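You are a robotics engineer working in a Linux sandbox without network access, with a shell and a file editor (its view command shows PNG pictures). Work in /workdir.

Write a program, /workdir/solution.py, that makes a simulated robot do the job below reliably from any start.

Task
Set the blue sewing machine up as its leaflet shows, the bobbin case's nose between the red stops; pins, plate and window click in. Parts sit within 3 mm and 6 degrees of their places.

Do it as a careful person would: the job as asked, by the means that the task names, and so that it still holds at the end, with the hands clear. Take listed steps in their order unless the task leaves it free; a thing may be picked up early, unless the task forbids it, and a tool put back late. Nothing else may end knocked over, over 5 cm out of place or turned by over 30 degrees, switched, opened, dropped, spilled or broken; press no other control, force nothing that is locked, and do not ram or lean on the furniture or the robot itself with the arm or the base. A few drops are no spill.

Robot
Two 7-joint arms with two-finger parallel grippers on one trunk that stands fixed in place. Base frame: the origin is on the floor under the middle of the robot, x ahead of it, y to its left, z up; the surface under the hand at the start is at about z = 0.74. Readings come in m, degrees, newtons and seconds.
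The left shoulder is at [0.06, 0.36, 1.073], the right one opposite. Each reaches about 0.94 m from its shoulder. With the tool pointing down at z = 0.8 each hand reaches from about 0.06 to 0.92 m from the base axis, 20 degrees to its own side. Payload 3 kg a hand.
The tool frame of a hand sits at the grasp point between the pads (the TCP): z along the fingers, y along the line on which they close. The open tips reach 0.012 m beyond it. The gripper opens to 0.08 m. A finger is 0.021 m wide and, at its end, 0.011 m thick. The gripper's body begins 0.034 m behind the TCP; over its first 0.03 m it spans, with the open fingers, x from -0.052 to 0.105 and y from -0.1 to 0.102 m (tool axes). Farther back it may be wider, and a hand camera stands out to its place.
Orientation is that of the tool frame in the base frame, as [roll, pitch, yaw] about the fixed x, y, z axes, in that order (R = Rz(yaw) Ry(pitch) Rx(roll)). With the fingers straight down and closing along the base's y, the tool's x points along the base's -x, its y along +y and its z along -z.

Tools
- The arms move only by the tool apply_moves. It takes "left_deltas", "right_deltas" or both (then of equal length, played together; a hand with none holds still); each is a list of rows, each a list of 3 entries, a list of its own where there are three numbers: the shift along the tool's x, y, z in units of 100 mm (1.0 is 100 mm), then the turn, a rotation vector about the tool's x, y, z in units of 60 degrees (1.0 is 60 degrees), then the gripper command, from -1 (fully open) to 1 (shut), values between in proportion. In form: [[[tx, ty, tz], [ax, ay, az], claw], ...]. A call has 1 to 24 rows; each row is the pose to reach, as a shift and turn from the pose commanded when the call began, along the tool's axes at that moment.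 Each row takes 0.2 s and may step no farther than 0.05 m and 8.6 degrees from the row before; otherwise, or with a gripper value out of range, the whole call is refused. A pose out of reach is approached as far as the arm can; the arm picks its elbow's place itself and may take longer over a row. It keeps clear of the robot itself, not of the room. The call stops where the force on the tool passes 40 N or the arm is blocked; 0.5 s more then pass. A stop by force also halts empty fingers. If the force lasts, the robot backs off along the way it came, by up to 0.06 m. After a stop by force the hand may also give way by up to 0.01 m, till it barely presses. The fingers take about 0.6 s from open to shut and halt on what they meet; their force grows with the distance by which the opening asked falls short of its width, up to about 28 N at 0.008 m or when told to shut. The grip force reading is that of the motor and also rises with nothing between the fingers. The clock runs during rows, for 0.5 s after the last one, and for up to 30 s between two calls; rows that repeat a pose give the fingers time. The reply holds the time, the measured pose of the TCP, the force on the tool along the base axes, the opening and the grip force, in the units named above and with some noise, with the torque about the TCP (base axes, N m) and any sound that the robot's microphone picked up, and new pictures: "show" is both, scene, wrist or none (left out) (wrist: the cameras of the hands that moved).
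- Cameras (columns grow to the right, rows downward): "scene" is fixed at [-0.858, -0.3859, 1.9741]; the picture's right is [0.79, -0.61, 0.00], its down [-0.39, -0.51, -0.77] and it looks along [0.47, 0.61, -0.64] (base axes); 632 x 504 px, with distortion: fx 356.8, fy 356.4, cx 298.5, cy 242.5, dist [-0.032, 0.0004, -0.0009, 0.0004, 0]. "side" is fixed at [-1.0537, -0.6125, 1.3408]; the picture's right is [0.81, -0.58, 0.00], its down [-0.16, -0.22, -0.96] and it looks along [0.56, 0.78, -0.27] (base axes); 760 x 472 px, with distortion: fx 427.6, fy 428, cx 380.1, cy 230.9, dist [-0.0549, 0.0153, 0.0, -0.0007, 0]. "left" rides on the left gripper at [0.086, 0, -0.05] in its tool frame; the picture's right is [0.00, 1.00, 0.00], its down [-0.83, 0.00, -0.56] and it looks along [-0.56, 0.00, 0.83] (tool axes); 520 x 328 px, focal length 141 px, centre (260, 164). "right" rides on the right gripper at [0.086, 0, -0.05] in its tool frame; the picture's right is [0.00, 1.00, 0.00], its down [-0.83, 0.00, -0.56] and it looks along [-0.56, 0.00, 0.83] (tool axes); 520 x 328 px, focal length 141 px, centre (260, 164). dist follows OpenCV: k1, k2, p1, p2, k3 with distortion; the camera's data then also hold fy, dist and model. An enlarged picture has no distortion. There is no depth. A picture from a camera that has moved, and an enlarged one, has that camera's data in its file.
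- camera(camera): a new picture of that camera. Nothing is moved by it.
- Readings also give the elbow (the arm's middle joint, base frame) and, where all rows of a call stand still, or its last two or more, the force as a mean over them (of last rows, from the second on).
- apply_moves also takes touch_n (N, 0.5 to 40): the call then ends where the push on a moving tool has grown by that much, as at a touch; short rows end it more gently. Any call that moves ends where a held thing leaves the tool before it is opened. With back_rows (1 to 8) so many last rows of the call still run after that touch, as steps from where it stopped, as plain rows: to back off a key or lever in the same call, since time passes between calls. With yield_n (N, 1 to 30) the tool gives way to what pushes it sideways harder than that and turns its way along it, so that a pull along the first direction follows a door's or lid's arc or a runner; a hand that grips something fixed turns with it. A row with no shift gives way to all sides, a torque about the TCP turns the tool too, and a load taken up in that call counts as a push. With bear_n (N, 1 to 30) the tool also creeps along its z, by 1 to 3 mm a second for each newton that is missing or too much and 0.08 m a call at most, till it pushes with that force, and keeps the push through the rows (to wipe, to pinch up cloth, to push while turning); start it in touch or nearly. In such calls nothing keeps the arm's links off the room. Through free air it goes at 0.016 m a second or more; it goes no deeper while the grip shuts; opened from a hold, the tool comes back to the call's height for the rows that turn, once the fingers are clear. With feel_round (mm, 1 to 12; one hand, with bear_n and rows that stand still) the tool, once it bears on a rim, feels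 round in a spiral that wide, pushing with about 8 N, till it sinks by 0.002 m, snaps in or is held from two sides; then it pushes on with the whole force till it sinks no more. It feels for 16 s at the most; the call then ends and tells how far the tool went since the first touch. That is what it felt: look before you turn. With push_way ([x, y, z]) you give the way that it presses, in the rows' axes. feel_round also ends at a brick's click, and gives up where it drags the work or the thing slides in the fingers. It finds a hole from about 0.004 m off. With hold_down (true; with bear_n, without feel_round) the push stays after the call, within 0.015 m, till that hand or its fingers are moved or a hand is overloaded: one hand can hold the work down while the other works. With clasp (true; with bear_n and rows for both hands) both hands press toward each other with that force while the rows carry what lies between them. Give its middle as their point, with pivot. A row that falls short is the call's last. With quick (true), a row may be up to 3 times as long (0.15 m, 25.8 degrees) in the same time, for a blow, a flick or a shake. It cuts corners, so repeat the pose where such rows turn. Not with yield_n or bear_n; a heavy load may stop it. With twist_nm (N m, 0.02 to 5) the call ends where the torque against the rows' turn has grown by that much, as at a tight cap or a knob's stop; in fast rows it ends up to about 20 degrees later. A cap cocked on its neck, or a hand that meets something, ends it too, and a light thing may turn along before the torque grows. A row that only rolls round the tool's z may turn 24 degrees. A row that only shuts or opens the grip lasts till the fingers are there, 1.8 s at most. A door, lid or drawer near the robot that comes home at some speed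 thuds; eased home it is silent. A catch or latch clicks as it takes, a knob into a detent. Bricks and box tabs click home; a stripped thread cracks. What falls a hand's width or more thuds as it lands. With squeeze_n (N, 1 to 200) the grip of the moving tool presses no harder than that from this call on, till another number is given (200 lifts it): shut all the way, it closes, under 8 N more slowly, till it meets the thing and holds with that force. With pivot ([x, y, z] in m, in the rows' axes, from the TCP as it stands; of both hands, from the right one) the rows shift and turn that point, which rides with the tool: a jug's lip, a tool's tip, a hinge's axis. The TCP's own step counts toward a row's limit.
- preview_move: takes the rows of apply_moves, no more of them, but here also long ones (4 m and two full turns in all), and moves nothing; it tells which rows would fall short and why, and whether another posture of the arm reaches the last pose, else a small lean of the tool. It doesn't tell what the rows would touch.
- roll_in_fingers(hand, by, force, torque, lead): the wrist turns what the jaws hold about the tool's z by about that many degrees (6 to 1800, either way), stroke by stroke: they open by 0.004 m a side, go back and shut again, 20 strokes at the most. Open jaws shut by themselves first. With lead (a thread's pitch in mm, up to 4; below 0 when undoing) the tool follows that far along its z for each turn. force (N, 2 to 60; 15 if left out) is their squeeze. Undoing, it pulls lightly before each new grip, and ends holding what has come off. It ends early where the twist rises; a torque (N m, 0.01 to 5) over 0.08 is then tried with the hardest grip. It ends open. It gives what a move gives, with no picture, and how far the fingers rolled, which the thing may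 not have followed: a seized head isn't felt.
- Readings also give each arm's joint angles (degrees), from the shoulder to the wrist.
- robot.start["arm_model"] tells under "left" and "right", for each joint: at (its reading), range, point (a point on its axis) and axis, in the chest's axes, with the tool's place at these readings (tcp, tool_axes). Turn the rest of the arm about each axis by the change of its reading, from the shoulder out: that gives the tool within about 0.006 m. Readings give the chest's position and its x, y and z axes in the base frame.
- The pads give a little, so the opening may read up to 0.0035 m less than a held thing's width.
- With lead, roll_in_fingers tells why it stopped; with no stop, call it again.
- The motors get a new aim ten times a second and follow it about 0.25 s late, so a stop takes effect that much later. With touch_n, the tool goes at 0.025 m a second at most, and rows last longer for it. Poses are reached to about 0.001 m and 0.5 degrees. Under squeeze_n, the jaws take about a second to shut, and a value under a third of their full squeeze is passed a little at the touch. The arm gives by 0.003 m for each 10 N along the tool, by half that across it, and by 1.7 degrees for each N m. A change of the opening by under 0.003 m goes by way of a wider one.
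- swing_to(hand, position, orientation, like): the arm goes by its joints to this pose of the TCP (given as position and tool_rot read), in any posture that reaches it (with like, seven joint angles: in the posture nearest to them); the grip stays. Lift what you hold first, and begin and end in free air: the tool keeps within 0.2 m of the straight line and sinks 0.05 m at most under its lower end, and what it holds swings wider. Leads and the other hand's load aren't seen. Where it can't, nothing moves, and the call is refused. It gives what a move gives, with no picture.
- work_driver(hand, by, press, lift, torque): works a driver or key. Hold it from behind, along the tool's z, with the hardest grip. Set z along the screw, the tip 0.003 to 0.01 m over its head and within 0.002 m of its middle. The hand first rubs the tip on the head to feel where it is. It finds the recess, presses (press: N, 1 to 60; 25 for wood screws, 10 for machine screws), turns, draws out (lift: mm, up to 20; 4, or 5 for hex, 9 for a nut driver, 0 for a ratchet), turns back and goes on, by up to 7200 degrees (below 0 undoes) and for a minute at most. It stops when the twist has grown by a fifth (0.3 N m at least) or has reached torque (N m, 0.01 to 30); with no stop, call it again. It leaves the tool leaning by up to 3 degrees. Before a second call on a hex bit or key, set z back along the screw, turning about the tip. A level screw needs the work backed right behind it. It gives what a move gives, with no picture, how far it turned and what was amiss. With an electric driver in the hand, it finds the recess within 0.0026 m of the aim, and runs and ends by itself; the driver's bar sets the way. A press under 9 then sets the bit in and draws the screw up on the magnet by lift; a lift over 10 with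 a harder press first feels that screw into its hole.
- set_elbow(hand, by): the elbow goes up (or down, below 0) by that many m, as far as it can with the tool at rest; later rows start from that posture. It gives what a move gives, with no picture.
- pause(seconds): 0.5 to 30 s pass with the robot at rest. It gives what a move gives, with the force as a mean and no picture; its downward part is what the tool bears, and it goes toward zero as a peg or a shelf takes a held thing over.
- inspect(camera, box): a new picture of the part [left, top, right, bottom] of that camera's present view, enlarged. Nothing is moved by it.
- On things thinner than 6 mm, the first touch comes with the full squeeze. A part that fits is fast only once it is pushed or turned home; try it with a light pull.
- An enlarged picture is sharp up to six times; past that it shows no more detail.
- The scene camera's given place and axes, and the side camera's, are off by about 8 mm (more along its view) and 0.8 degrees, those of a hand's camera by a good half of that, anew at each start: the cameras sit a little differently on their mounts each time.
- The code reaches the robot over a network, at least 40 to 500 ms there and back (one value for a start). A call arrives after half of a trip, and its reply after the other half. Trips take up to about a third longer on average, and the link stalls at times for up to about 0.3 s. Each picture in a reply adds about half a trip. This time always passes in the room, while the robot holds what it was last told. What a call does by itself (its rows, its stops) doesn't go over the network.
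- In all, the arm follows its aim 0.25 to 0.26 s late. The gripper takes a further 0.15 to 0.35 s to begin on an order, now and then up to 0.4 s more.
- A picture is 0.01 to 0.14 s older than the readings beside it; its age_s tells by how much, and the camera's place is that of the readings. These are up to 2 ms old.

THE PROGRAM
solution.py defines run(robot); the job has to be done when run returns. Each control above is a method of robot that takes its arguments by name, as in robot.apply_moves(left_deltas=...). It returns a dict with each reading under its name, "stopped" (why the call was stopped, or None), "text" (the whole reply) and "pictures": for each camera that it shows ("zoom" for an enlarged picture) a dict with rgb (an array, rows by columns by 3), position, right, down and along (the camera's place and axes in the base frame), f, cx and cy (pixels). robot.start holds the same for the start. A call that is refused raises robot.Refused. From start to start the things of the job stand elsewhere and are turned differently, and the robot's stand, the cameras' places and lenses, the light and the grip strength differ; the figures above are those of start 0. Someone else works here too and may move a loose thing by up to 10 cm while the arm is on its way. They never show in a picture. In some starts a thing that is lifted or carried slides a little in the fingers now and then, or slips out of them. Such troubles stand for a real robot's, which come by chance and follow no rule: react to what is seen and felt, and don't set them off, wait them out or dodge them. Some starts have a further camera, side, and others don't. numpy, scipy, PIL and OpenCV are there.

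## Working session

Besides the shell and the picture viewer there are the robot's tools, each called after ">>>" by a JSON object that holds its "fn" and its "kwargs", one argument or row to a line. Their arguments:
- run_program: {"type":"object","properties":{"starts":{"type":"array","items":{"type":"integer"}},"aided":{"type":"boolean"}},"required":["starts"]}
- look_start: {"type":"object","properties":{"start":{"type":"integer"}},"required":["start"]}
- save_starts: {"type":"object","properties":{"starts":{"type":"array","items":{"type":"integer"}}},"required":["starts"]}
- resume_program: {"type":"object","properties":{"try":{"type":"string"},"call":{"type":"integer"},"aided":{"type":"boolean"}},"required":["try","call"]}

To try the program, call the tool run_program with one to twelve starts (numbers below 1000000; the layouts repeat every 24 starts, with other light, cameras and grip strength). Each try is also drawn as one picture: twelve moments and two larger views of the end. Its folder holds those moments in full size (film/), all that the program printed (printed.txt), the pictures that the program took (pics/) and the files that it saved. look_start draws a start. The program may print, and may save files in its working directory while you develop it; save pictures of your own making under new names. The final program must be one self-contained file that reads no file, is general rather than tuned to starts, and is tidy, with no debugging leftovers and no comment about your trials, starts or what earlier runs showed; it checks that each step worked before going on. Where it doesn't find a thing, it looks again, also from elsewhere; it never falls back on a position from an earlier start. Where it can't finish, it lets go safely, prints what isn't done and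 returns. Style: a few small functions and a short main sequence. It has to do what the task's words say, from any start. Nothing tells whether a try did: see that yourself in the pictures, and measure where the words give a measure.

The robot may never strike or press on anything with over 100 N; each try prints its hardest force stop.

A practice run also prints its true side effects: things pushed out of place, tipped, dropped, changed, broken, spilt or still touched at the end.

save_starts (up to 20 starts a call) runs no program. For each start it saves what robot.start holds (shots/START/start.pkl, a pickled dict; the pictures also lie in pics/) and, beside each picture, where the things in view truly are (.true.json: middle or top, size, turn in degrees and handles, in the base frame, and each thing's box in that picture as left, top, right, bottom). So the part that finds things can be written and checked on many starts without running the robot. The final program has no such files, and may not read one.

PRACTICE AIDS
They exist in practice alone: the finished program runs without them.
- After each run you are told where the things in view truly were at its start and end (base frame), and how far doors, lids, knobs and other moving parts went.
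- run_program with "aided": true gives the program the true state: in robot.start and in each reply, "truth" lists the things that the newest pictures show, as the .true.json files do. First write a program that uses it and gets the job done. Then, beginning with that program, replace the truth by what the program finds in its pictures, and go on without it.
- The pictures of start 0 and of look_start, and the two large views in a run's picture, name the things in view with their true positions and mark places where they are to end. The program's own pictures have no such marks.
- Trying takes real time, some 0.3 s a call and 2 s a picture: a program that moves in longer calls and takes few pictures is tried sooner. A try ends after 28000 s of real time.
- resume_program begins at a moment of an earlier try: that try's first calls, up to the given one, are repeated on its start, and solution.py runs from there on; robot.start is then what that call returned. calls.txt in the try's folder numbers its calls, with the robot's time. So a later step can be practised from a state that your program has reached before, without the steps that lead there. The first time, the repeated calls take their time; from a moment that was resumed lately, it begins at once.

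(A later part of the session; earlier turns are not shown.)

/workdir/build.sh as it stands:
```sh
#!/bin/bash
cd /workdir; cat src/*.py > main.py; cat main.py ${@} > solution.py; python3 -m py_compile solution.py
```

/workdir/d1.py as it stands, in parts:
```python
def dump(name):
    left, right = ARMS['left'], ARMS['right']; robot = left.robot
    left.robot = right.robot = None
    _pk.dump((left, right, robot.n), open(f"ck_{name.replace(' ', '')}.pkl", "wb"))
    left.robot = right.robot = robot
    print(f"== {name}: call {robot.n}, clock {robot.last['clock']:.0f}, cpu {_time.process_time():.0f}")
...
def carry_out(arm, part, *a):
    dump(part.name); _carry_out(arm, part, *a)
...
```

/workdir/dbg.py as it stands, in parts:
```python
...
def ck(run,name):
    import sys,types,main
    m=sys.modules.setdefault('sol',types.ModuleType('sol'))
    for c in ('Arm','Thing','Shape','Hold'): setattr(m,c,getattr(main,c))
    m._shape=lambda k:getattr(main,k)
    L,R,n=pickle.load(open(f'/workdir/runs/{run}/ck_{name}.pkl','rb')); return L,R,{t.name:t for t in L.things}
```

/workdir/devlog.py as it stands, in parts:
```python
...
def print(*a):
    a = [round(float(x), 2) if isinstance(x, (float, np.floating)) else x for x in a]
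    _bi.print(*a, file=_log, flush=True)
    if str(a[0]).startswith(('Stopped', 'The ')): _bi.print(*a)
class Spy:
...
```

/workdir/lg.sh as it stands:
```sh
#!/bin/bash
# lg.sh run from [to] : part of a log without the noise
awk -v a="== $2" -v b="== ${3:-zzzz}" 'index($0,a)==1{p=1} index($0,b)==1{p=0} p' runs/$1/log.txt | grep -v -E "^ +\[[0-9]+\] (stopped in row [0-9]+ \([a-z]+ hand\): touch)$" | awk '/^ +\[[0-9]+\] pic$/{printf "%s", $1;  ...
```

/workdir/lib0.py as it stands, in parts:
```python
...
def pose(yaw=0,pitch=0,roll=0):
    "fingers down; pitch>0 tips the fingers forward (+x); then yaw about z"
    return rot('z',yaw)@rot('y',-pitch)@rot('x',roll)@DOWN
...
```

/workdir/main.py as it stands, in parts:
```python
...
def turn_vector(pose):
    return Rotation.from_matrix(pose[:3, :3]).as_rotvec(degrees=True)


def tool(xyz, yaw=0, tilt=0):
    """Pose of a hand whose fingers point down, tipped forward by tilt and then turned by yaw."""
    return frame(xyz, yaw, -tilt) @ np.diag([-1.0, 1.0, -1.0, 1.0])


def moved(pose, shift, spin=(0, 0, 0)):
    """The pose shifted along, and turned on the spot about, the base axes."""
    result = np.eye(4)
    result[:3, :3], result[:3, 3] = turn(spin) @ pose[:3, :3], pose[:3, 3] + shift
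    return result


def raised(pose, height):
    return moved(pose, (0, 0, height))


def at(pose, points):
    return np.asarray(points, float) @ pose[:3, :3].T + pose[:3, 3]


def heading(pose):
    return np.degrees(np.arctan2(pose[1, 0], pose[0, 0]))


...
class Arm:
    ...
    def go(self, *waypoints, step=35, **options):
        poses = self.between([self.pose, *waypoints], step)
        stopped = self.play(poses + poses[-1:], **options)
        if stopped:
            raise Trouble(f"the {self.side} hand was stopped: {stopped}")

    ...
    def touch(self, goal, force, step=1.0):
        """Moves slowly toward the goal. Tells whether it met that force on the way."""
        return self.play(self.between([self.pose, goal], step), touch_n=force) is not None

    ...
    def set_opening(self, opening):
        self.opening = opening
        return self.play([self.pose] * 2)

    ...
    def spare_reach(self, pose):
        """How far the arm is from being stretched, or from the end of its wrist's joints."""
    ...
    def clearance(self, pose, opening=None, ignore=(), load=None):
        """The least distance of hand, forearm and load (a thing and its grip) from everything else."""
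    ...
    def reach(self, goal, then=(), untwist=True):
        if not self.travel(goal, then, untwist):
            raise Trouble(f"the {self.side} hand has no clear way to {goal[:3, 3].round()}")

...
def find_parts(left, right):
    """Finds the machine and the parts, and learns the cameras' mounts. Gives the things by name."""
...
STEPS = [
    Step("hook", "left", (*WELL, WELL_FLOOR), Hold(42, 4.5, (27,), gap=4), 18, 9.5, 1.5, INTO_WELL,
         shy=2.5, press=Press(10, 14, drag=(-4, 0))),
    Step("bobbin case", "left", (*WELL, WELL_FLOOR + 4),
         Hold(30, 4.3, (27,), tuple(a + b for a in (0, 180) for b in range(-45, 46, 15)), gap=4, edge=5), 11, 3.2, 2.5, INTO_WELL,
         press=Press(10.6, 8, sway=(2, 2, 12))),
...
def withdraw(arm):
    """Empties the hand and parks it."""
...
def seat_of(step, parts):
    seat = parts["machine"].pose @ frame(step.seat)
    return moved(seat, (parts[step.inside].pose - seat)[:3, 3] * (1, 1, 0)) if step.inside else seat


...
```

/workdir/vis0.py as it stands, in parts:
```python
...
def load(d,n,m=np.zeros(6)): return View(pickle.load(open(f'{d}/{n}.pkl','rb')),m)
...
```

```bash
cd /workdir; cat fake.py dbg.py ov.py; ./sm.sh 050 | cut -c1-330
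```

```text
"planner-only dry runs: fake.py layouts..."
from sim import *
import sys,time,os
from multiprocessing import Pool
REN={'case':'bobbin case','wound':'wound bobbin','bare':'bare bobbin','holder':'spool holder','felt':'left felt','felt2':'right felt','pin':'left pin','pin2':'right pin','block':'pin block'}
class Bot:
    start=S0
    def preview_move(s,**k): return {'text':''}
    def swing_to(s,**k): return None
LOG=[]; OUT=[]
def play(self,poses,**o):
    for P in poses:
        if self.held:
            M=self.things[0].pose; a=self.pose[:3,3]; LOG.append((norm(P[:3,3]-a),*at(inv(M),(P@self.grip)[:3,3])))
        self.pose=P
    if self.held: self.held.pose=self.pose@self.grip
    self.width=max(self.opening,self.held.w if self.held else 0)
def close_on(arm,thing,hold,grip): arm.opening=0; thing.w=arm.width=hold.width-1; arm.held,arm.grip=thing,inv(arm.pose)@thing.pose
def finish(arm,part,step,seat,clicks): part.pose=seat
_note=Arm.note
def note(self,r):
    if r is None: self.pose=tool((570,430*self.sign,TABLE+400)); OUT.append('swing')
    else: _note(self,r)
def find_again(arm,thing): raise Trouble('again')
Arm.play=play; Arm.note=note; Arm.is_twisted=lambda s:False
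main.measure=lambda *a:None; Arm.look=lambda *a:None; main.close_on=close_on; main.finish=finish; main.look_at=lambda *a:None; main.check_grip=lambda *a:None; main.find_again=find_again
def pr(*a):
    if len(a)>2 and str(a[2])=='way': OUT.append(f'{a[1][0]}{a[3][0]}/{a[3][1]:.0f}:{a[4]:.0f}')
    if 'shove' in str(a[0]): OUT.append(f'S{a[1]:.0f}{a[2].round().astype(int).tolist()}')
    if str(a[0]).startswith('Trying'): OUT.append('!!'+a[0][13:])
main.print=pr
def setup(k):
    L,R,T=world(k); L.other,R.other=R,L; L.robot=R.robot=Bot()
    if 'pin2' not in T:
        T['pin2']=Thing('pin2',PIN,T['pin'].pose@frame((0,-55,0))); L.things.append(T['pin2'])
    for t in L.things: t.name=REN.get(t.name,t.name)
    T={t.name:t for t in L.things}
    L.pose=tool((570,430,1140)); R.pose=tool((570,-430,1140))
    return L,R,T
def one(k):
    L,R,T=setup(k); lines=[]; t0=time.process_time()
    for st in STEPS:
        if st.name=='right pin':
            LOG.clear(); OUT.clear()
            try: main.push_out(R,T['spool'],T['cone'])
            except Trouble as e:
                OUT.append('FAIL '+str(e))
                for a in L,R: a.held=None; a.pose=tool((570,430*a.sign,1140))
            if OUT: lines.append('push '+' '.join(OUT)+str(at(inv(T['machine'].pose),T['spool'].middle).round()))
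        if os.environ.get('ONLY') and st.name not in os.environ['ONLY'].split(','):
            T[st.name].pose=T['machine'].pose@frame(st.seat); continue
        LOG.clear(); OUT.clear(); seat=T['machine'].pose@frame(st.seat)
        try: main.carry_out(L if st.side=='left' else R,T[st.name],st,seat)
        except Trouble as e:
            OUT.append('FAIL'); T[st.name].pose=seat
            for a in L,R: a.held=None; a.pose=tool((570,430*a.sign,1140))
        g=np.array(LOG) if LOG else np.zeros((1,4))
        lines.append(f"{st.name[-9:]:9s} len {g[:,0].sum():4.0f} high {g[g[:,3]>130,0].sum():4.0f} zmax {g[:,3].max():3.0f} xmin {g[:,1].min():4.0f} "+' '.join(OUT))
    return f'-- {k} cpu {time.process_time()-t0:.0f}\n'+'\n'.join(lines)
if __name__=='__main__':
    with Pool(2) as P:
        for r in P.imap(one,[int(a) for a in sys.argv[1:]]): print(r)
"dev helpers"
import pickle,cv2,numpy as np
from main import *
def metre_mount(f):
    m=np.load(f); return np.r_[m[:3]*1000,np.degrees(m[3:])]
def draw(view,items,scale=2,flip=True,label=None):
    im=np.clip(view.rgb,0,255).astype(np.uint8)[...,::-1]
    im=cv2.resize(im,None,fx=scale,fy=scale,interpolation=cv2.INTER_CUBIC)
    for shape,pose in items:
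        e=outline(view,shape,pose)
        for u,v in (view.project(at(pose,e[:,:3]))+.5)*scale-.5:
            if abs(u)<1e4 and abs(v)<1e4: cv2.circle(im,(int(u*16),int(v*16)),12,(0,255,0),-1,cv2.LINE_AA,4)
    if flip: im=im[::-1,::-1].copy()
    if label: cv2.putText(im,label,(3,14),0,.5,(0,255,255),1)
    return im
def tile(ims,cols,out='v/a.png'):
    ims=list(ims)
    while len(ims)%cols: ims.append(ims[0]*0)
    cv2.imwrite(out,np.vstack([np.hstack(ims[i:i+cols]) for i in range(0,len(ims),cols)]))
def load_pic(run,n):
    import json,glob
    f=glob.glob(f'{run}/pics/{n:03d}_*.json')[0]
    d=json.load(open(f)); d['rgb']=cv2.imread(f[:-5]+'.png')[...,::-1]
    return d
import glob
np.set_printoptions(suppress=True,linewidth=170,precision=2)
LAY=pickle.load(open('/workdir/layouts.pkl','rb'))
def pics(run):
    return [dict(pickle.load(open(f,'rb')),n=int(f[-8:-4])) for f in sorted(glob.glob(run+'/p[0-9]*.pkl'))]
def tcp(p):
    k=p['cam']; r,pp,y=p['rep'][k+'_tool_rot']; return frame(1000*np.array(p['rep'][k+'_position']),y,pp,r)
def V(p,m=np.zeros(6)): return View(p,tcp(p),m)
def state(name):
    import sys,types,main
    m=sys.modules.setdefault('sol',types.ModuleType('sol'))
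    for c in ('Arm','Thing','Shape','Hold'): setattr(m,c,getattr(main,c))
    m._shape=lambda k:getattr(main,k)
    return pickle.load(open(f'/workdir/ck/{name}.pkl','rb'))
def ck(run,name):
    import sys,types,main
    m=sys.modules.setdefault('sol',types.ModuleType('sol'))
    for c in ('Arm','Thing','Shape','Hold'): setattr(m,c,getattr(main,c))
    m._shape=lambda k:getattr(main,k)
    L,R,n=pickle.load(open(f'/workdir/runs/{run}/ck_{name}.pkl','rb')); return L,R,{t.name:t for t in L.things}
"ov.py run:n:thing ... : crops with the noted pose (green) and, for held things, the best fit (magenta)"
import sys
from dbg import *
import main
SH=dict(PARTS,**{'left pin':PIN,'right pin':PIN})
def load(run,n): return dict(pickle.load(open(glob.glob(f'runs/{run}')[0]+f'/p{int(n):04d}.pkl','rb')),n=int(n))
def pads_of(p):
    half=1000*p['rep'][p['cam']+'_gripper_width']/2+.5
    return [Thing("", Shape([box(-9, 9, half, half + 15, -34, 12), box(-9, 9, -half - 15, -half, -34, 12)]), tcp(p))]
def paint(v,items,label,scale=1.0):
    im=np.clip(v.rgb*min(2,150/np.percentile(v.rgb,90)),0,255).astype(np.uint8)[...,::-1]
    im=cv2.resize(im,None,fx=scale,fy=scale,interpolation=cv2.INTER_CUBIC)
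    for (shape,pose,oth),c in zip(items,((0,255,0),(255,0,255),(0,255,255))):
        for u,w in (v.project(at(pose,outline(v,shape,pose,oth)[:,:3]))+.5)*scale-.5:
            if abs(u)<1e4 and abs(w)<1e4: cv2.circle(im,(int(u*16),int(w*16)),12,c,-1,cv2.LINE_AA,4)
    im=im[::-1,::-1]; h,w=im.shape[:2]; im=im[:,int(w*.13):int(w*.87)].copy(); cv2.putText(im,label,(3,14),0,.5,(0,255,255),1); return im
if __name__=='__main__':
    ims=[]
    for a in sys.argv[1:]:
        run,n,*name=a.split(':'); p=load(run.replace('_','_start'),n); v=V(p,p['mount']); name=(name or [p['held']])[0]; items=[]
        if name:
            name=[k for k in SH if k.startswith(name) or k.endswith(name)][0]; sh,pose=SH[name],p['things'][name]
            if pose is None: pass
            elif p['held']==name: o=pads_of(p); items=[(sh,pose,o),(sh,best_fit(v,sh,pose,tcp(p),o),o)]
            else: items=[(sh,pose,())]
        ims.append(cv2.resize(paint(v,items,a),(385,328)))
    tile(ims,min(4,len(ims)))
-- 050_start25
hook       91 m(0.2,-0.4,0;0;0.88) h(0.3>0.4;0.8,-0.3,0.2) L(-2.2,-0.1,10.1) L(1,-0.3,11.2) P(0.2) 
bbin case 118 m(0.8,-0.5,0;1.5;0.91) h(0.5>0.5;0,0,0) L(0.1,0.6,4.2) P(0) m(-1.2,-1,0;2;0.71) 
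nd bobbin 148 m(-0,0.1,0;0;0.86) h(0.4>0.4;0,0,0) L(0.3,-0.4,5.1) P(0) 
plate     170 m(-0.7,-0.1,0;0;0.96) h(0.2>0.2;0,0,0) L(-0.8,-0.1,4.5) !!the left hand has no clear way to [ 644. -195.  850.]. m(0.7,0.6,0;0.1;0.93) !!neither hand can get at the plate. m(0.9,0.6,0;0.2;0.91) !!the left hand has no clear way to [ 645. -194.  850.]. m(0.8,0.5,0;0.2;0.93) !!neither hand can get at the plate. m(0.8,
end       221 
-- 050_start41
hook       63 m(-0.2,0.3,0;-0;0.88) h(0.1>0.5;1.8,0.3,1.2) L(-2.6,-0.8,8.7) L(-1.6,-0.5,9.3) P(0) 
bbin case  91 m(0.7,0.3,0;-1;0.87) h(0.2>0.2;0,0,0) L(1,-0.8,5.7) L(-2.1,0.2,1.7) L(0,-0.2,2.1) P(0) m(-0.3,-0.1,0;-0.5;0.72) 
nd bobbin 124 m(0.4,0.3,0;0;0.85) h(0.3>0.3;0,0,0) L(-0.4,-0.2,4.6) P(0.1) 
plate     149 m(0.3,-0,0;0;0.97) h(0>0;0,0,0) L(0.2,0.1,5) !!the left hand has no clear way to [ 644. -195.  850.]. m(1.1,0.4,0;0.7;0.83) !!neither hand can get at the plate. m(1.3,0.2,0;0.8;0.8) !!the left hand has no clear way to [ 645. -195.  850.]. m(1.2,0.7,0;0.7;0.83) !!neither hand can get at the plate. m(1.4,0.4,0;0.6;0.
end       200 
-- 050_start45
hook       60 m(-0.2,0.5,0;0;0.92) !!the fingers missed the hook. s6.] 0.60[-125. 542. 6.] m(0.6,0.3,0;0;0.89) m(-0.6,-0.2,0;-0;0.92) h(0.3>0.5;0.5,0.1,0.3) L(-3.7,0.9,8.2) P(0) 
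bbin case 105 m(0.3,-0.2,0;1.5;0.85) h(0.7>0.7;0,0,0) PUT m(-0.2,0.1,0;-0.5;0.96) h(0.5>0.5;0,0,0) L(1.4,0.4,12.6) L(-5.2,0.1,3.5) L(-1,0,4.1) P(1.5) P(-0.3) m(-0.7,1.3,0;-0.5;0.69) 
nd bobbin 157 m(0.4,0.9,0;0;0.85) h(0.3>0.3;0,0,0) L(0.6,1.2,8) L(4.3,-0.4,5.1) L(0.7,0.6,6) P(2) P(-0.5) 
plate     190 m(-0,0.9,0;-0.1;0.97) h(0.6>0.6;0,0,0) L(-0.1,0.4,4.7) !!the left hand has no clear way to [ 644. -195.  850.]. m(0.5,-0.1,0;-0.2;0.8) !!neither hand can get at the plate. m(0.1,-0.2,0;-0.2;0.84) !!the left hand has no clear way to [ 644. -195.  850.]. m(0.2,-0.1,0;-0.1;0.82) !!neither hand can get at the plate. m(
end       241 
-- 050_start64
hook       64 m(-0.1,-0.4,0;0;0.85) h(0.2>0.5;-0.2,0.1,0.7) L(-2.8,0.1,10.6) L(0,0.1,12.1) P(5.8) P(5.5) P(5.9) P(6.2) !!the hook is not home. m(-0.5,-0.4,0;0;0.81) !!neither hand can get at the hook. m(-0.1,-0.1,0;0;0.81) P(5.6) P(5.7) P(5.5) P(6.4) !!the hook is not home. m(-0.6,-0.6,0;0;0.84) !!neither hand can get at the hoo
end       175 
-- 050_start71
hook       54 m(-0.7,1.1,0;-0;0.84) h(0.1>0.4;0.9,-0.7,1) L(-1.9,0.1,9.8) L(-1.7,-1,10.9) P(0) 
bbin case  82 m(-0,-0.3,0;0;0.95) h(0.3>0.3;0,0,0) L(0.4,0.4,2.6) P(-0.1) m(0.3,-0.2,0;1;0.71) 
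nd bobbin 112 m(-0.7,-0,0;0;0.83) h(0.2>0.2;0,0,0) L(0.4,-0.7,7.7) L(-5.3,1.8,3.9) P(1.8) P(1.3) P(1.6) P(0.1) 
plate     152 m(-0.5,-0.9,0;-0.2;0.96) h(0.3>0.3;0,0,0) L(0.4,-0.7,4.4) !!the left hand has no clear way to [744. -95. 850.]. m(1.5,1.6,0;0.6;0.95) !!neither hand can get at the plate. m(1,1,0;-0.4;0.96) !!the left hand has no clear way to [745. -95. 850.]. m(1.2,1.2,0;-0.1;0.95) !!neither hand can get at the plate. m(1.3,0.9,0;
end       200 
-- 050_start84
hook       54 m(-0.1,-0.3,0;0;0.9) h(0.3>0.5;0.3,0,-0.3) L(-2.3,0.9,10) L(-0.3,-0.1,10.8) P(-0.1) 
bbin case  79 m(-0.9,-0,0;0.5;0.91) !!the fingers met something above the bobbin case. s0.91[ 47. 233. 6.] m(-0.3,-0.6,0;0;0.94) m(-0.3,0.5,0;0.5;0.88) !!the left hand was stopped: stopped in row 4 (left hand): the s0.88[ 47. 233. 6.] m(-0.8,-0.2,0;-0.5;0.93) m(-0,-0.2,0;0.5;0.9) !!the left hand was stopped: stopped in row 4 (le
end       160 
```

```bash
cd /workdir; cat t58.py
```

```text
from ov import *
M,out=pickle.load(open('runs/049_start28/probe.pkl','rb'))
L,R,T=ck('047_start60','push'); M2=T['machine'].pose
poses=[inv(M)@o[0] for o in out]+[inv(M2)@frame(xyz,y,p,r) for xyz,(r,p,y) in (((871.8+1.3,-142.9,914.8),(-175.1,-11.2,-7.7)),((870.1+.5,-142.6,922.9),(-175.5,-10.6,-8.4)))]
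pts=skin([s for s in MACHINE_SOLIDS if s[2]+s[5]>100],3)
near=[]
for P in poses:
    q=at(inv(P),pts); near.append(q[distance(BODY,q)<30])
def gaps(body): return np.array([distance(body,q).min() for q in near])
print(gaps(BODY).round(1))

near=[q[distance(BODY,q)<17] for q in near]
def body(x): return [box(-x[10],32,-102,102,-125,-34),cylinder(44,-170,-112),box(-x[0],0,-x[1],x[2],-x[4]-x[3],-x[4]),box(-x[5],0,-x[6],x[7],-x[9]-x[8],-x[9])]
import sys
seed=int(sys.argv[1])
r=differential_evolution(lambda x:(np.minimum(gaps(body(x))**2,36)).sum(),[(40,62),(0,100),(0,100),(20,90),(34,110)]*2+[(22,36)],maxiter=120,popsize=8,seed=seed,polish=False,tol=.001)
print(r.fun,r.x.round()); print(gaps(body(r.x)).round(1))
```

```bash
cd /workdir; W=260 ./lg.sh 050_start84 "bobbin case" | head -40; cat runs/050_start84/calls.txt | sed -n 80,92p | cut -c1-250; ls; ls runs/049_start28 | head -20
```

```text
== bobbin case: call 79, clock 113, cpu 20
  left way (45, -15, (0, 0, 0)) 4.6 (45, -15, (0, 0, 0)) 2.1
[83]  measure bobbin case [-0.94 -0.01  0.  ] 0.5 0.91
Trying again: the fingers met something above the bobbin case.
[92]spot bobbin case 0.91[ 47. 233.   6.]
[95]  measure bobbin case [-0.29 -0.56  0.  ] 0.0 0.94
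  left way (45, -15, (0, 0, 0)) 4.4 (45, -15, (0, 0, 0)) 2.1
[98]  measure bobbin case [-0.26  0.5   0.  ] 0.5 0.88
Trying again: the left hand was stopped: stopped in row 4 (left hand): the force on the tool changed by as much as was asked; the commanded pose now lies on the row's line, as far along as the tool got.
[107]spot bobbin case 0.88[ 47. 233.   6.]
[110]  measure bobbin case [-0.76 -0.21  0.  ] -0.5 0.93
  left way (45, -15, (0, 0, 0)) 4.4 (45, -15, (0, 0, 0)) 2.1
[113]  measure bobbin case [-0.02 -0.23  0.  ] 0.5 0.9
Trying again: the left hand was stopped: stopped in row 4 (left hand): the force on the tool changed by as much as was asked; the commanded pose now lies on the row's line, as far along as the tool got.
[121]spot bobbin case 0.89[ 47. 233.   6.]
[124]  measure bobbin case [-0.89 -0.45  0.  ] 0.0 0.92
  left way (45, -15, (0, 0, 0)) 4.4 (45, -15, (0, 0, 0)) 2.1
[127]  measure bobbin case [-0.17 -0.11  0.  ] 0.5 0.87
Trying again: the fingers met something above the bobbin case.
[137]spot bobbin case 0.90[ 47. 233.   6.]
[140]  measure bobbin case [-0.13  0.08  0.  ] -0.5 0.92
  left way (45, -15, (0, 0, 0)) 4.6 (45, -15, (0, 0, 0)) 2.1
[143]  measure bobbin case [-0.16 -0.34  0.  ] 0.5 0.85
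Trying again: the fingers met something above the bobbin case.
[155]spot bobbin case 0.90[ 47. 233.   6.]
[158]  measure bobbin case [-0.6  -0.28  0.  ] -0.0 0.93
Stopped: the bobbin case could not be fitted. Not fitted: bobbin case, wound bobbin, plate, window, attachment, right pin, left pin, left felt, right felt, spool, cone, bare bobbin, spool holder.
== end: call 160, clock 267, cpu 51
80 117.3 s preview_move
81 119.5 s apply_moves
82 124.0 s apply_moves
83 124.3 s inspect
84 125.0 s preview_move
85 126.4 s apply_moves
86 128.7 s apply_moves
87 129.9 s apply_moves
88 130.3 s preview_move
89 135.3 s apply_moves
90 135.6 s preview_move
91 139.2 s apply_moves
92 139.4 s inspect
__pycache__
a0.txt
a1.txt
build.sh
cal0.py
cal1.py
ck
d1.py
d2.py
d3.py
dbg.py
devlog.py
dr.sh
drop.py
e1.py
e2.py
e3.py
e4.py
e5.py
e6.py
ed.py
f.out
fake.out
fake.py
layouts.pkl
lg.sh
lib0.py
m1.py
m2.py
m3.py
m4.py
m5.py
mL0.npy
mR0.npy
main.py
mounts010.pkl
ov.py
peek.py
pics
probe.py
reg.py
runs
sheet.py
shots
show.py
sim.py
sm.sh
solution.py
src
src_037
src_044
src_047
start0
t1.py
t10.py
t11.py
t12.py
t13.py
t14.pkl
t14.py
t15.py
t16.py
t17.py
t18.py
t19.py
t2.py
t20.py
t21.py
t22.py
t23.py
t24.py
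t25.py
t26.py
t27.py
t28.py
t29.py
t3.py
t30.py
t31.py
t32.py
t33.py
t4.py
t40.py
t41.py
t42.py
t43.py
t44.py
t45.py
t46.py
t47.py
t48.py
t49.py
t5.py
t50.py
t51.py
t52.py
t53.py
t54.py
t55.py
t56.py
t57.py
t58.py
t59.py
t6.py
t60.py
t61.py
t62.py
t7.py
t8.py
t9.py
tab.py
v
vis0.py
calls.txt
film
film.png
log.txt
pics
printed.txt
probe.pkl
solution.py
```

```bash
cd /workdir; cat probe.py; ls runs/050_start84/film runs/050_start84/pics | head -50; python3 - <<'P'
from dbg import *
L,R,T=ck('050_start84','bobbincase')
M=T['machine'].pose
for t in T.values():
    if t.pose is not None: print(t.name, at(inv(M),t.middle).round(), round(heading(inv(M)@t.pose)))
P
```

```text
_touch = Arm.touch
def _t(self, goal, force, step=1.0):
    hit = _touch(self, goal, force, step)
    if hit and (self.pose - goal)[2, 3] > 3.2:
        print('  HIT', (self.pose - goal)[:3, 3], self.robot.last['text'].split('\n')[0][:200], self.robot.last[self.side + '_force'])
        back = self.pose
        self.play([raised(self.pose, -2)] * 3)
        r = self.robot.pause(seconds=1); F, M = np.array(r[self.side + '_force']), 1000 * np.array(r[self.side + '_wrist_torque'])
        print('  contact', F, self.pose[:3, :3].T @ np.cross(F, M) / (F @ F), r[self.side + '_joint angles'])
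        self.robot.camera(camera=self.side)
        self.play([back] * 2)
    return hit
Arm.touch = _t
runs/050_start84/film:
00_0s.png
01_20s.png
02_33s.png
03_51s.png
04_83s.png
05_97s.png
06_117s.png
07_135s.png
08_164s.png
09_203s.png
10_229s.png
11_267s.png

runs/050_start84/pics:
000_left.json
000_left.png
000_right.json
000_right.png
000_scene.json
000_scene.png
000_side.json
000_side.png
002_right.json
002_right.png
008_zoom.json
008_zoom.png
011_zoom.json
011_zoom.png
015_zoom.json
015_zoom.png
018_zoom.json
018_zoom.png
022_zoom.json
022_zoom.png
028_zoom.json
028_zoom.png
031_zoom.json
031_zoom.png
035_zoom.json
035_zoom.png
038_zoom.json
038_zoom.png
042_zoom.json
042_zoom.png
045_zoom.json
045_zoom.png
049_zoom.json
049_zoom.png
052_zoom.json
machine [  0.   0. 129.] 0
leaflet [  6.   3. 135.] 1
left felt [ 36. 314.  15.] 0
right felt [ 37. 385.  15.] 0
plate [ 38. 519.  16.] -1
cone [-71. 607.  48.] 0
attachment [145. 497.  26.] 19
pin block [149. 317.  11.] 169
bobbin case [ 47. 233.   6.] 0
window [179.  84.  18.] 57
wound bobbin [-63. 407.   6.] 0
hook [-18. 105.  53.] 0
bare bobbin [-86. 488.   6.] 0
spool holder [-127.  346.    6.] 0
spool [148. 106.  28.] 0
tray [ 37. 429.   4.] -1
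left pin [144. 290.  53.] 169
right pin [154. 344.  53.] 169
```

```bash
cd /workdir; grep -n -E "spot window|measure window" runs/050_start84/log.txt | head; cat > d2.py <<'P'
def run(robot):
    robot = Spy(robot); things = []
    arms = {side: Arm(robot, side, things) for side in ("left", "right")}
    arms["left"].other, arms["right"].other = arms["right"], arms["left"]
    parts = find_parts(arms["left"], arms["right"])
    step = [s for s in STEPS if s.name == 'left pin'][0]
    arm = arms['right']; pin = parts['left pin']
    carry_out(arm, pin, step, seat_of(step, parts))
    tip = at(pin.pose, (0, 0, 94)); out = []
    arm.set_opening(0)
    plans = [('under', 0, 0, 2, [(x, y, -26) for y in (-105, -95, -80, -65, -50, -35, -20, 0, 20, 35, 50, 65, 80, 95, 105) for x in (-54, -46, -38, -30, -22, -14, 14, 22, 30, 42, 56, 70, 84, 98, 108)], 40),
             ('back', 180, -90, 0, [(-66, y, z) for y in (-105, -95, -80, -60, -40, -20, 0, 20, 40, 60, 80, 95, 105) for z in (-36, -44, -54, -66, -80, -92, -104, -116, -128, -145, -165)], 52),
             ('front', 0, 90, 0, [(118, y, z) for y in (-105, -95, -80, -60, -40, -25, 0, 25, 40, 60, 80, 95) for z in (-36, -46, -58, -72, -86, -100, -114, -128, -145)], 100)]
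    for name, yaw, tilt, axis, pts, depth in plans:
        R = tool((0, 0, 0), yaw, tilt)
        def hand(p): return moved(R, tip - at(R, p))
        try:
            arm.reach(raised(hand(pts[0]), 45))
        except Trouble as e:
            print(name, e); continue
        for p in pts:
            h = hand(p)
            if name == 'under' and abs(p[0]) < 18 and abs(p[1]) < 36: continue
            if arm.spare_reach(h) < 0: print('reach', name, p); continue
            d = depth
            while d > 4 and arm.clearance(raised(h, -d), ignore=[pin]) < 2: d -= 3
            up = 45 if name == 'under' and abs(p[1]) < 45 else 0
            try:
                arm.go(moved(arm.pose, (0, 0, h[2, 3] + up - arm.pose[2, 3])), raised(h, up), h, step=25)
            except Trouble as e:
                print(name, p, e); continue
            hit = arm.touch(raised(h, -d), 2, 4)
            out.append((name, p, hit, at(inv(arm.pose), tip), arm.pose, arm.robot.last['right_force'], arm.torque))
            _pk.dump((tip, out), open('probe.pkl', 'wb'))
        arm.go(raised(arm.pose, 130))
    withdraw(arm)
P
./build.sh devlog.py d1.py d2.py
```

```text
31:spot window 0.97[179.  84.  18.] 0.75[ 37. 440.  18.] 0.73[ 37. 440.  18.]
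```

>>> {"fn": "run_program", "kwargs": {
  "starts": [0]
}}

```text
start 0: the program ran to its end; ended at 877 s after 500 calls; force stops 0; side effects: none; picture: runs/051_start0/film.png
truly, at the start (base frame, m): rotary hook middle [0.564, 0.068, 0.746], turned -2.0 degrees; bobbin case middle [0.568, 0.171, 0.746], turned 163.0 degrees; wound bobbin middle [0.561, 0.228, 0.746], turned -105.0 degrees; bare bobbin middle [0.564, 0.324, 0.746], turned -115.0 degrees; flat-bed attachment middle [0.812, 0.263, 0.766], turned 92.0 degrees; spool felt middle [0.69, 0.18, 0.755], turned -90.0 degrees; spool felt middle [0.69, 0.11, 0.755], turned -90.0 degrees; sewing cone middle [0.804, 0.398, 0.788], turned 13.0 degrees; thread spool middle [0.712, 0.015, 0.768], turned 77.0 degrees; spool holder middle [0.63, 0.004, 0.746], turned -112.0 degrees; hook plate middle [0.69, 0.315, 0.755], turned -90.0 degrees; bobbin window middle [0.69, 0.235, 0.758], turned -90.0 degrees; spool pin middle [0.837, 0.102, 0.793], turned -86.0 degrees; spool pin middle [0.84, 0.047, 0.793], turned -86.0 degrees; blue sewing machine stitch dial middle [0.665, -0.312, 0.875], turned to 0.0 degrees (shut 0.0, open 240.0); blue sewing machine handwheel middle [0.708, -0.374, 0.925], turned to 0.0 degrees (shut 0.0, open 360.0)
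truly, at the end (base frame, m): rotary hook middle [0.564, 0.068, 0.746], turned -2.0 degrees; bobbin case middle [0.568, 0.171, 0.746], turned 163.0 degrees; wound bobbin middle [0.561, 0.228, 0.746], turned -105.0 degrees; bare bobbin middle [0.564, 0.324, 0.746], turned -115.0 degrees; flat-bed attachment middle [0.812, 0.263, 0.766], turned 92.0 degrees; spool felt middle [0.69, 0.18, 0.755], turned -90.0 degrees; spool felt middle [0.69, 0.11, 0.755], turned -90.0 degrees; sewing cone middle [0.804, 0.398, 0.788], turned 13.0 degrees; thread spool middle [0.712, 0.015, 0.768], turned 77.0 degrees; spool holder middle [0.63, 0.004, 0.746], turned -112.0 degrees; hook plate middle [0.69, 0.315, 0.755], turned -90.0 degrees; bobbin window middle [0.69, 0.235, 0.758], turned -90.0 degrees; spool pin middle [0.71, -0.179, 1.009], turned 73.0 degrees; spool pin middle [0.84, 0.047, 0.793], turned -86.0 degrees; blue sewing machine handwheel middle [0.708, -0.374, 0.925], turned to -0.0 degrees (shut 0.0, open 360.0); blue sewing machine stitch dial middle [0.665, -0.312, 0.875], turned to 0.0 degrees (shut 0.0, open 240.0)
truly, parts that move: blue sewing machine stitch dial turns from 0 (shut) to 240 (open) degrees: 0 at the start, 0 to 0 on the way, 0 at the end; blue sewing machine handwheel turns from 0 (shut) to 360 (open) degrees: 0 at the start, 0 to 0 on the way, -0 at the end
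```

```bash
cd /workdir; tail -n +30 runs/051_start0/log.txt | grep -v -E "touch$|pic$" | cut -c1-160 | head -40; cat > t63.py <<'P'
from dbg import *
tip,out=pickle.load(open('runs/051_start0/probe.pkl','rb'))
for name,ax,(a,b) in (('under',2,(1,0)),('back',0,(1,2)),('front',0,(1,2))):
    o=[x for x in out if x[0]==name]
    if not o: continue
    rows=sorted({x[1][a] for x in o}); cols=sorted({x[1][b] for x in o})
    print(name,' '.join(f'{c:5d}' for c in cols))
    for r in rows:
        s=f'{r:5d} '
        for c in cols:
            m=[x for x in o if x[1][a]==r and x[1][b]==c]
            s+='      ' if not m else f'{m[0][3][ax]:5.0f} ' if m[0][2] else f'({m[0][3][ax]:3.0f}) '
        print(s)
P
python3 t63.py
```

```text
spot pin block 0.82[181. 274.  11.] 0.40[168. 273.  11.]
spot bobbin case 0.84[-88. 375.   6.] 0.83[-90. 378.   6.]
spot window 0.92[ 32. 435.  18.] 0.91[ 32. 435.  18.] 0.91[ 33. 434.  18.]
spot wound bobbin 0.72[-98. 427.   6.]
spot hook 0.92[-94. 268.   6.] 0.67[-89. 271.   6.] 0.66[-93. 273.   6.]
spot bare bobbin 0.72[-94. 524.   6.] 0.50[-24. 205.   6.]
spot spool holder 0.95[-28. 204.   6.] 0.40[188. 637.   6.]
spot spool 0.94[ 55. 215.  28.] 0.41[  9. 442.  28.]
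== left pin: call 54, clock 47, cpu 20
  left way (0, 40, (0, 0, 0)) 12.0 (0, 40, (0, 0, 0)) 12.0
  measure left pin [-0.34  0.58  0.  ] -0.0 0.79
  width 4.6
  held 4.6 agree 0.24 0.24 shift 0 [0. 0. 0.] [-0.  0. -0.]
  width 4.9
  held 4.9 agree 0.58 0.66 shift 0 [ 2.66 -0.6  -0.35] [-0.59 -2.23 -0.  ]
  lowered [ 0.17  0.26 17.62]
   [88] the right tool went since the first touch: [0.0028, -0.0011, -0.0149] / stopped in row 3 (right hand): it sank and bears again, or is held from two side
  lowered [ 2.57 -0.54  2.22]
  pressed [0.61 0.16 0.47] 1 [0.02 0.02 0.  ]
reach under (98, -105, -26)
reach under (108, -105, -26)
reach under (98, -95, -26)
reach under (108, -95, -26)
reach under (98, -80, -26)
reach under (108, -80, -26)
reach under (108, -65, -26)
reach under (108, -50, -26)
   [235] right hand out of reach, approached as far as the arm can: row 4 (row 4: the arm is stretched; short by 0.019 m and 0.0 degrees)
under (-54, -35, -26) the right hand was stopped: out of reach
   [236] right hand out of reach, approached as far as the arm can: row 1 (row 1: the arm is stretched; short by 0.01 m and 0.0 degrees)
under (-46, -35, -26) the right hand was stopped: out of reach
reach under (108, -35, -26)
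   [257] right hand out of reach, approached as far as the arm can: row 5 (row 5: joint 4 at its end (1 is at the shoulder); short by 0.006 m and 0.0 degrees)
under (-54, -20, -26) the right hand was stopped: out of reach
   [258] right hand out of reach, approached as far as the arm can: row 2 (row 2: joint 4 at its end (1 is at the shoulder); short by 0.021 m and 0.0 degrees)
under (-46, -20, -26) the right hand was stopped: out of reach
   [259] right hand out of reach, approached as far as the arm can: row 2 (row 2: joint 4 at its end (1 is at the shoulder); short by 0.024 m and 0.0 degrees)
under (-38, -20, -26) the right hand was stopped: out of reach
   [260] right hand out of reach, approached as far as the arm can: row 2 (row 2: joint 4 at its end (1 is at the shoulder); short by 0.022 m and 0.0 degrees)
under (-30, -20, -26) the right hand was stopped: out of reach
under   -54   -46   -38   -30   -22   -14    14    22    30    42    56    70    84    98   108
 -105 (-67) (-60) (-60) (-59) (-49) (-49)   -51 (-59) (-60) (-59) (-66) (-66) (-66)             
  -95 (-67) (-60) (-59)   -34   -34   -34   -34   -33   -33 (-60) (-67) (-66) (-65)             
  -80 (-66) (-61) (-58)   -34   -34   -34   -34   -34   -34 (-60) (-65) (-66) (-65)             
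  -65 (-67) (-59)   -49   -34   -34   -32   -32   -34   -34 (-59) (-66) (-66) (-66) (-66)       
  -50 (-66) (-60)   -47   -34   -34   -32   -31   -34   -34   -51 (-66) (-66) (-67) (-66)       
  -35               -56   -33   -34               -34   -34 (-59) (-66) (-66) (-67) (-66)       
  -20                                                                                 -26       
    0   -45   -45   -45   -34   -34               -34   -34 (-60) (-65) (-66)   -56   -54 (-66) 
   20       (-59)   -51   -34   -34               -34   -34 (-60) (-66) (-67) (-67) (-66) (-67) 
   35 (-66)   -54   -42   -34   -31               -32   -34 (-60) (-67) (-67) (-65) (-65) (-67) 
   50 (-67)   -49   -38   -31   -27   -25   -25   -27   -31   -45 (-66) (-66) (-66) (-66) (-65) 
   65 (-64)   -52   -39   -32   -28   -25   -25   -28   -32   -52 (-67) (-66) (-67) (-66) (-66) 
   80 (-66) (-60)   -49   -33   -33   -31   -30   -34   -34 (-60) (-66) (-66) (-66) (-66) (-65) 
   95 (-66) (-60) (-60)   -34   -34   -34   -34   -34   -34 (-60) (-67) (-65) (-66) (-66) (-66) 
  105 (-66) (-60) (-60) (-60) (-59) (-59) (-60) (-60) (-60) (-61) (-66) (-66) (-66) (-65) (-66) 
```

```bash
cd /workdir; grep -v -E "touch$|pic$|out of reach|^reach" runs/051_start0/log.txt | tail -8 | cut -c1-200; python3 - <<'P'
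from dbg import *
tip,out=pickle.load(open('runs/051_start0/probe.pkl','rb'))
for o in out:
    if o[2] and o[1][1] in (50,-50,0,-20): print(o[1],o[3].round(1),o[5],o[6], turn_vector(o[4]@inv(tool(0))).round(1))
P
```

```text
  width 4.9
  held 4.9 agree 0.58 0.66 shift 0 [ 2.66 -0.6  -0.35] [-0.59 -2.23 -0.  ]
  lowered [ 0.17  0.26 17.62]
   [88] the right tool went since the first touch: [0.0028, -0.0011, -0.0149] / stopped in row 3 (right hand): it sank and bears again, or is held from two sides
  lowered [ 2.57 -0.54  2.22]
  pressed [0.61 0.16 0.47] 1 [0.02 0.02 0.  ]
back the right hand has no clear way to [ 746. -285. 1167.]
front the right hand has no clear way to [ 746.  -75. 1219.]
(-38, -50, -26) [-38.2 -50.4 -46.7] [-0.3, -0.8, 0.2] [-0.02 -0.01 -0.03] [-0.1 -0.2 -0.1]
(-30, -50, -26) [-29.9 -49.7 -33.6] [0.2, 0.4, 0.3] [-0.07  0.    0.02] [ 0.2  0.1 -0.1]
(-22, -50, -26) [-21.3 -50.5 -33.5] [0.0, 0.6, -0.2] [-0.01  0.02  0.  ] [-0.6 -0.1 -0.1]
(-14, -50, -26) [-14.4 -50.3 -31.8] [0.2, -0.4, 1.2] [-0.06  0.   -0.02] [0.5 0.1 0.3]
(14, -50, -26) [ 14.1 -49.7 -31.4] [0.3, -0.3, 0.0] [-0.05  0.    0.  ] [-0.3  0.1 -0.2]
(22, -50, -26) [ 21.8 -49.6 -33.8] [0.8, -0.5, 1.5] [-0.07  0.04  0.04] [ 0.1 -0.2  0.3]
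(30, -50, -26) [ 30.5 -49.9 -33.5] [0.1, 0.8, 0.7] [-0.02  0.03  0.  ] [-0.1  0.4 -0.2]
(42, -50, -26) [ 42.4 -50.3 -50.5] [0.7, -0.4, 0.2] [0.03 0.03 0.01] [ 0.   0.1 -0.1]
(98, -20, -26) [ 98.9 -20.8 -25.6] [-0.2, -0.2, 0.7] [ 0.03 -0.01  0.03] [ 0.1  0.2 -0. ]
(-54, 0, -26) [-53.8   0.2 -44.6] [0.4, 0.6, 0.8] [ 0.03  0.   -0.05] [ 0.  -0.  -0.2]
(-46, 0, -26) [-45.7  -0.3 -44.6] [0.1, -0.5, 1.1] [-0.02 -0.01 -0.03] [-0.  -0.   0.3]
(-38, 0, -26) [-38.2   0.4 -44.6] [-0.5, 0.9, 0.1] [ 0.02 -0.01  0.  ] [-0.1  0.  -0.2]
(-30, 0, -26) [-29.6  -0.  -33.8] [0.3, 0.5, 0.0] [-0.01  0.    0.01] [-0.1  0.  -0.2]
(-22, 0, -26) [-22.2   0.5 -33.6] [0.2, -1.4, 0.5] [ 0.01 -0.02 -0.01] [ 0.3 -0.2  0.3]
(22, 0, -26) [ 21.6  -0.3 -33.8] [0.4, 0.3, -0.4] [-0.03  0.03 -0.01] [-0.2  0.3 -0.1]
(30, 0, -26) [ 30.7   0.4 -33.8] [0.6, -1.1, 0.1] [0.02 0.06 0.  ] [ 0.2 -0.1 -0.1]
(84, 0, -26) [ 83.   -0.5 -56.4] [0.3, 0.0, 0.3] [0.01 0.04 0.  ] [ 0.   0.1 -0.3]
(98, 0, -26) [ 97.9  -0.1 -53.7] [0.8, 1.1, 0.6] [ 0.01  0.12 -0.01] [-0.1  0.1  0.2]
(-46, 50, -26) [-45.7  50.1 -49.1] [-0.8, 0.9, 1.1] [ 0.05 -0.12  0.06] [ 0.  -0.1  0.1]
(-38, 50, -26) [-38.4  50.3 -38.1] [-0.8, -0.1, 0.2] [ 0.   -0.01  0.  ] [0.  0.  0.1]
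(-30, 50, -26) [-28.9  50.6 -30.6] [0.2, 0.5, 0.7] [ 0.01 -0.03 -0.02] [-0.  -0.1 -0.4]
(-22, 50, -26) [-22.2  49.9 -27.4] [-0.4, -0.3, 1.4] [ 0.05 -0.06 -0.02] [ 0.1 -0.1  0.1]
(-14, 50, -26) [-15.4  49.8 -25.1] [0.3, 0.1, 2.3] [ 0.07 -0.04  0.  ] [0.1 0.  0.2]
(14, 50, -26) [ 15.   49.6 -24.8] [0.3, 0.1, 0.6] [ 0.03  0.   -0.02] [-0.1  0.3 -0.2]
(22, 50, -26) [ 21.5  50.2 -26.9] [-0.3, -0.9, 0.1] [ 0.02 -0.03  0.03] [-0.4 -0.2  0.3]
(30, 50, -26) [ 30.   49.6 -31.2] [0.3, -0.4, 0.2] [0.   0.01 0.01] [ 0.3 -0.1 -0.2]
(42, 50, -26) [ 42.7  49.5 -45.2] [1.0, -0.3, 0.7] [ 0.03  0.07 -0.04] [-0.   0.2  0.3]
```

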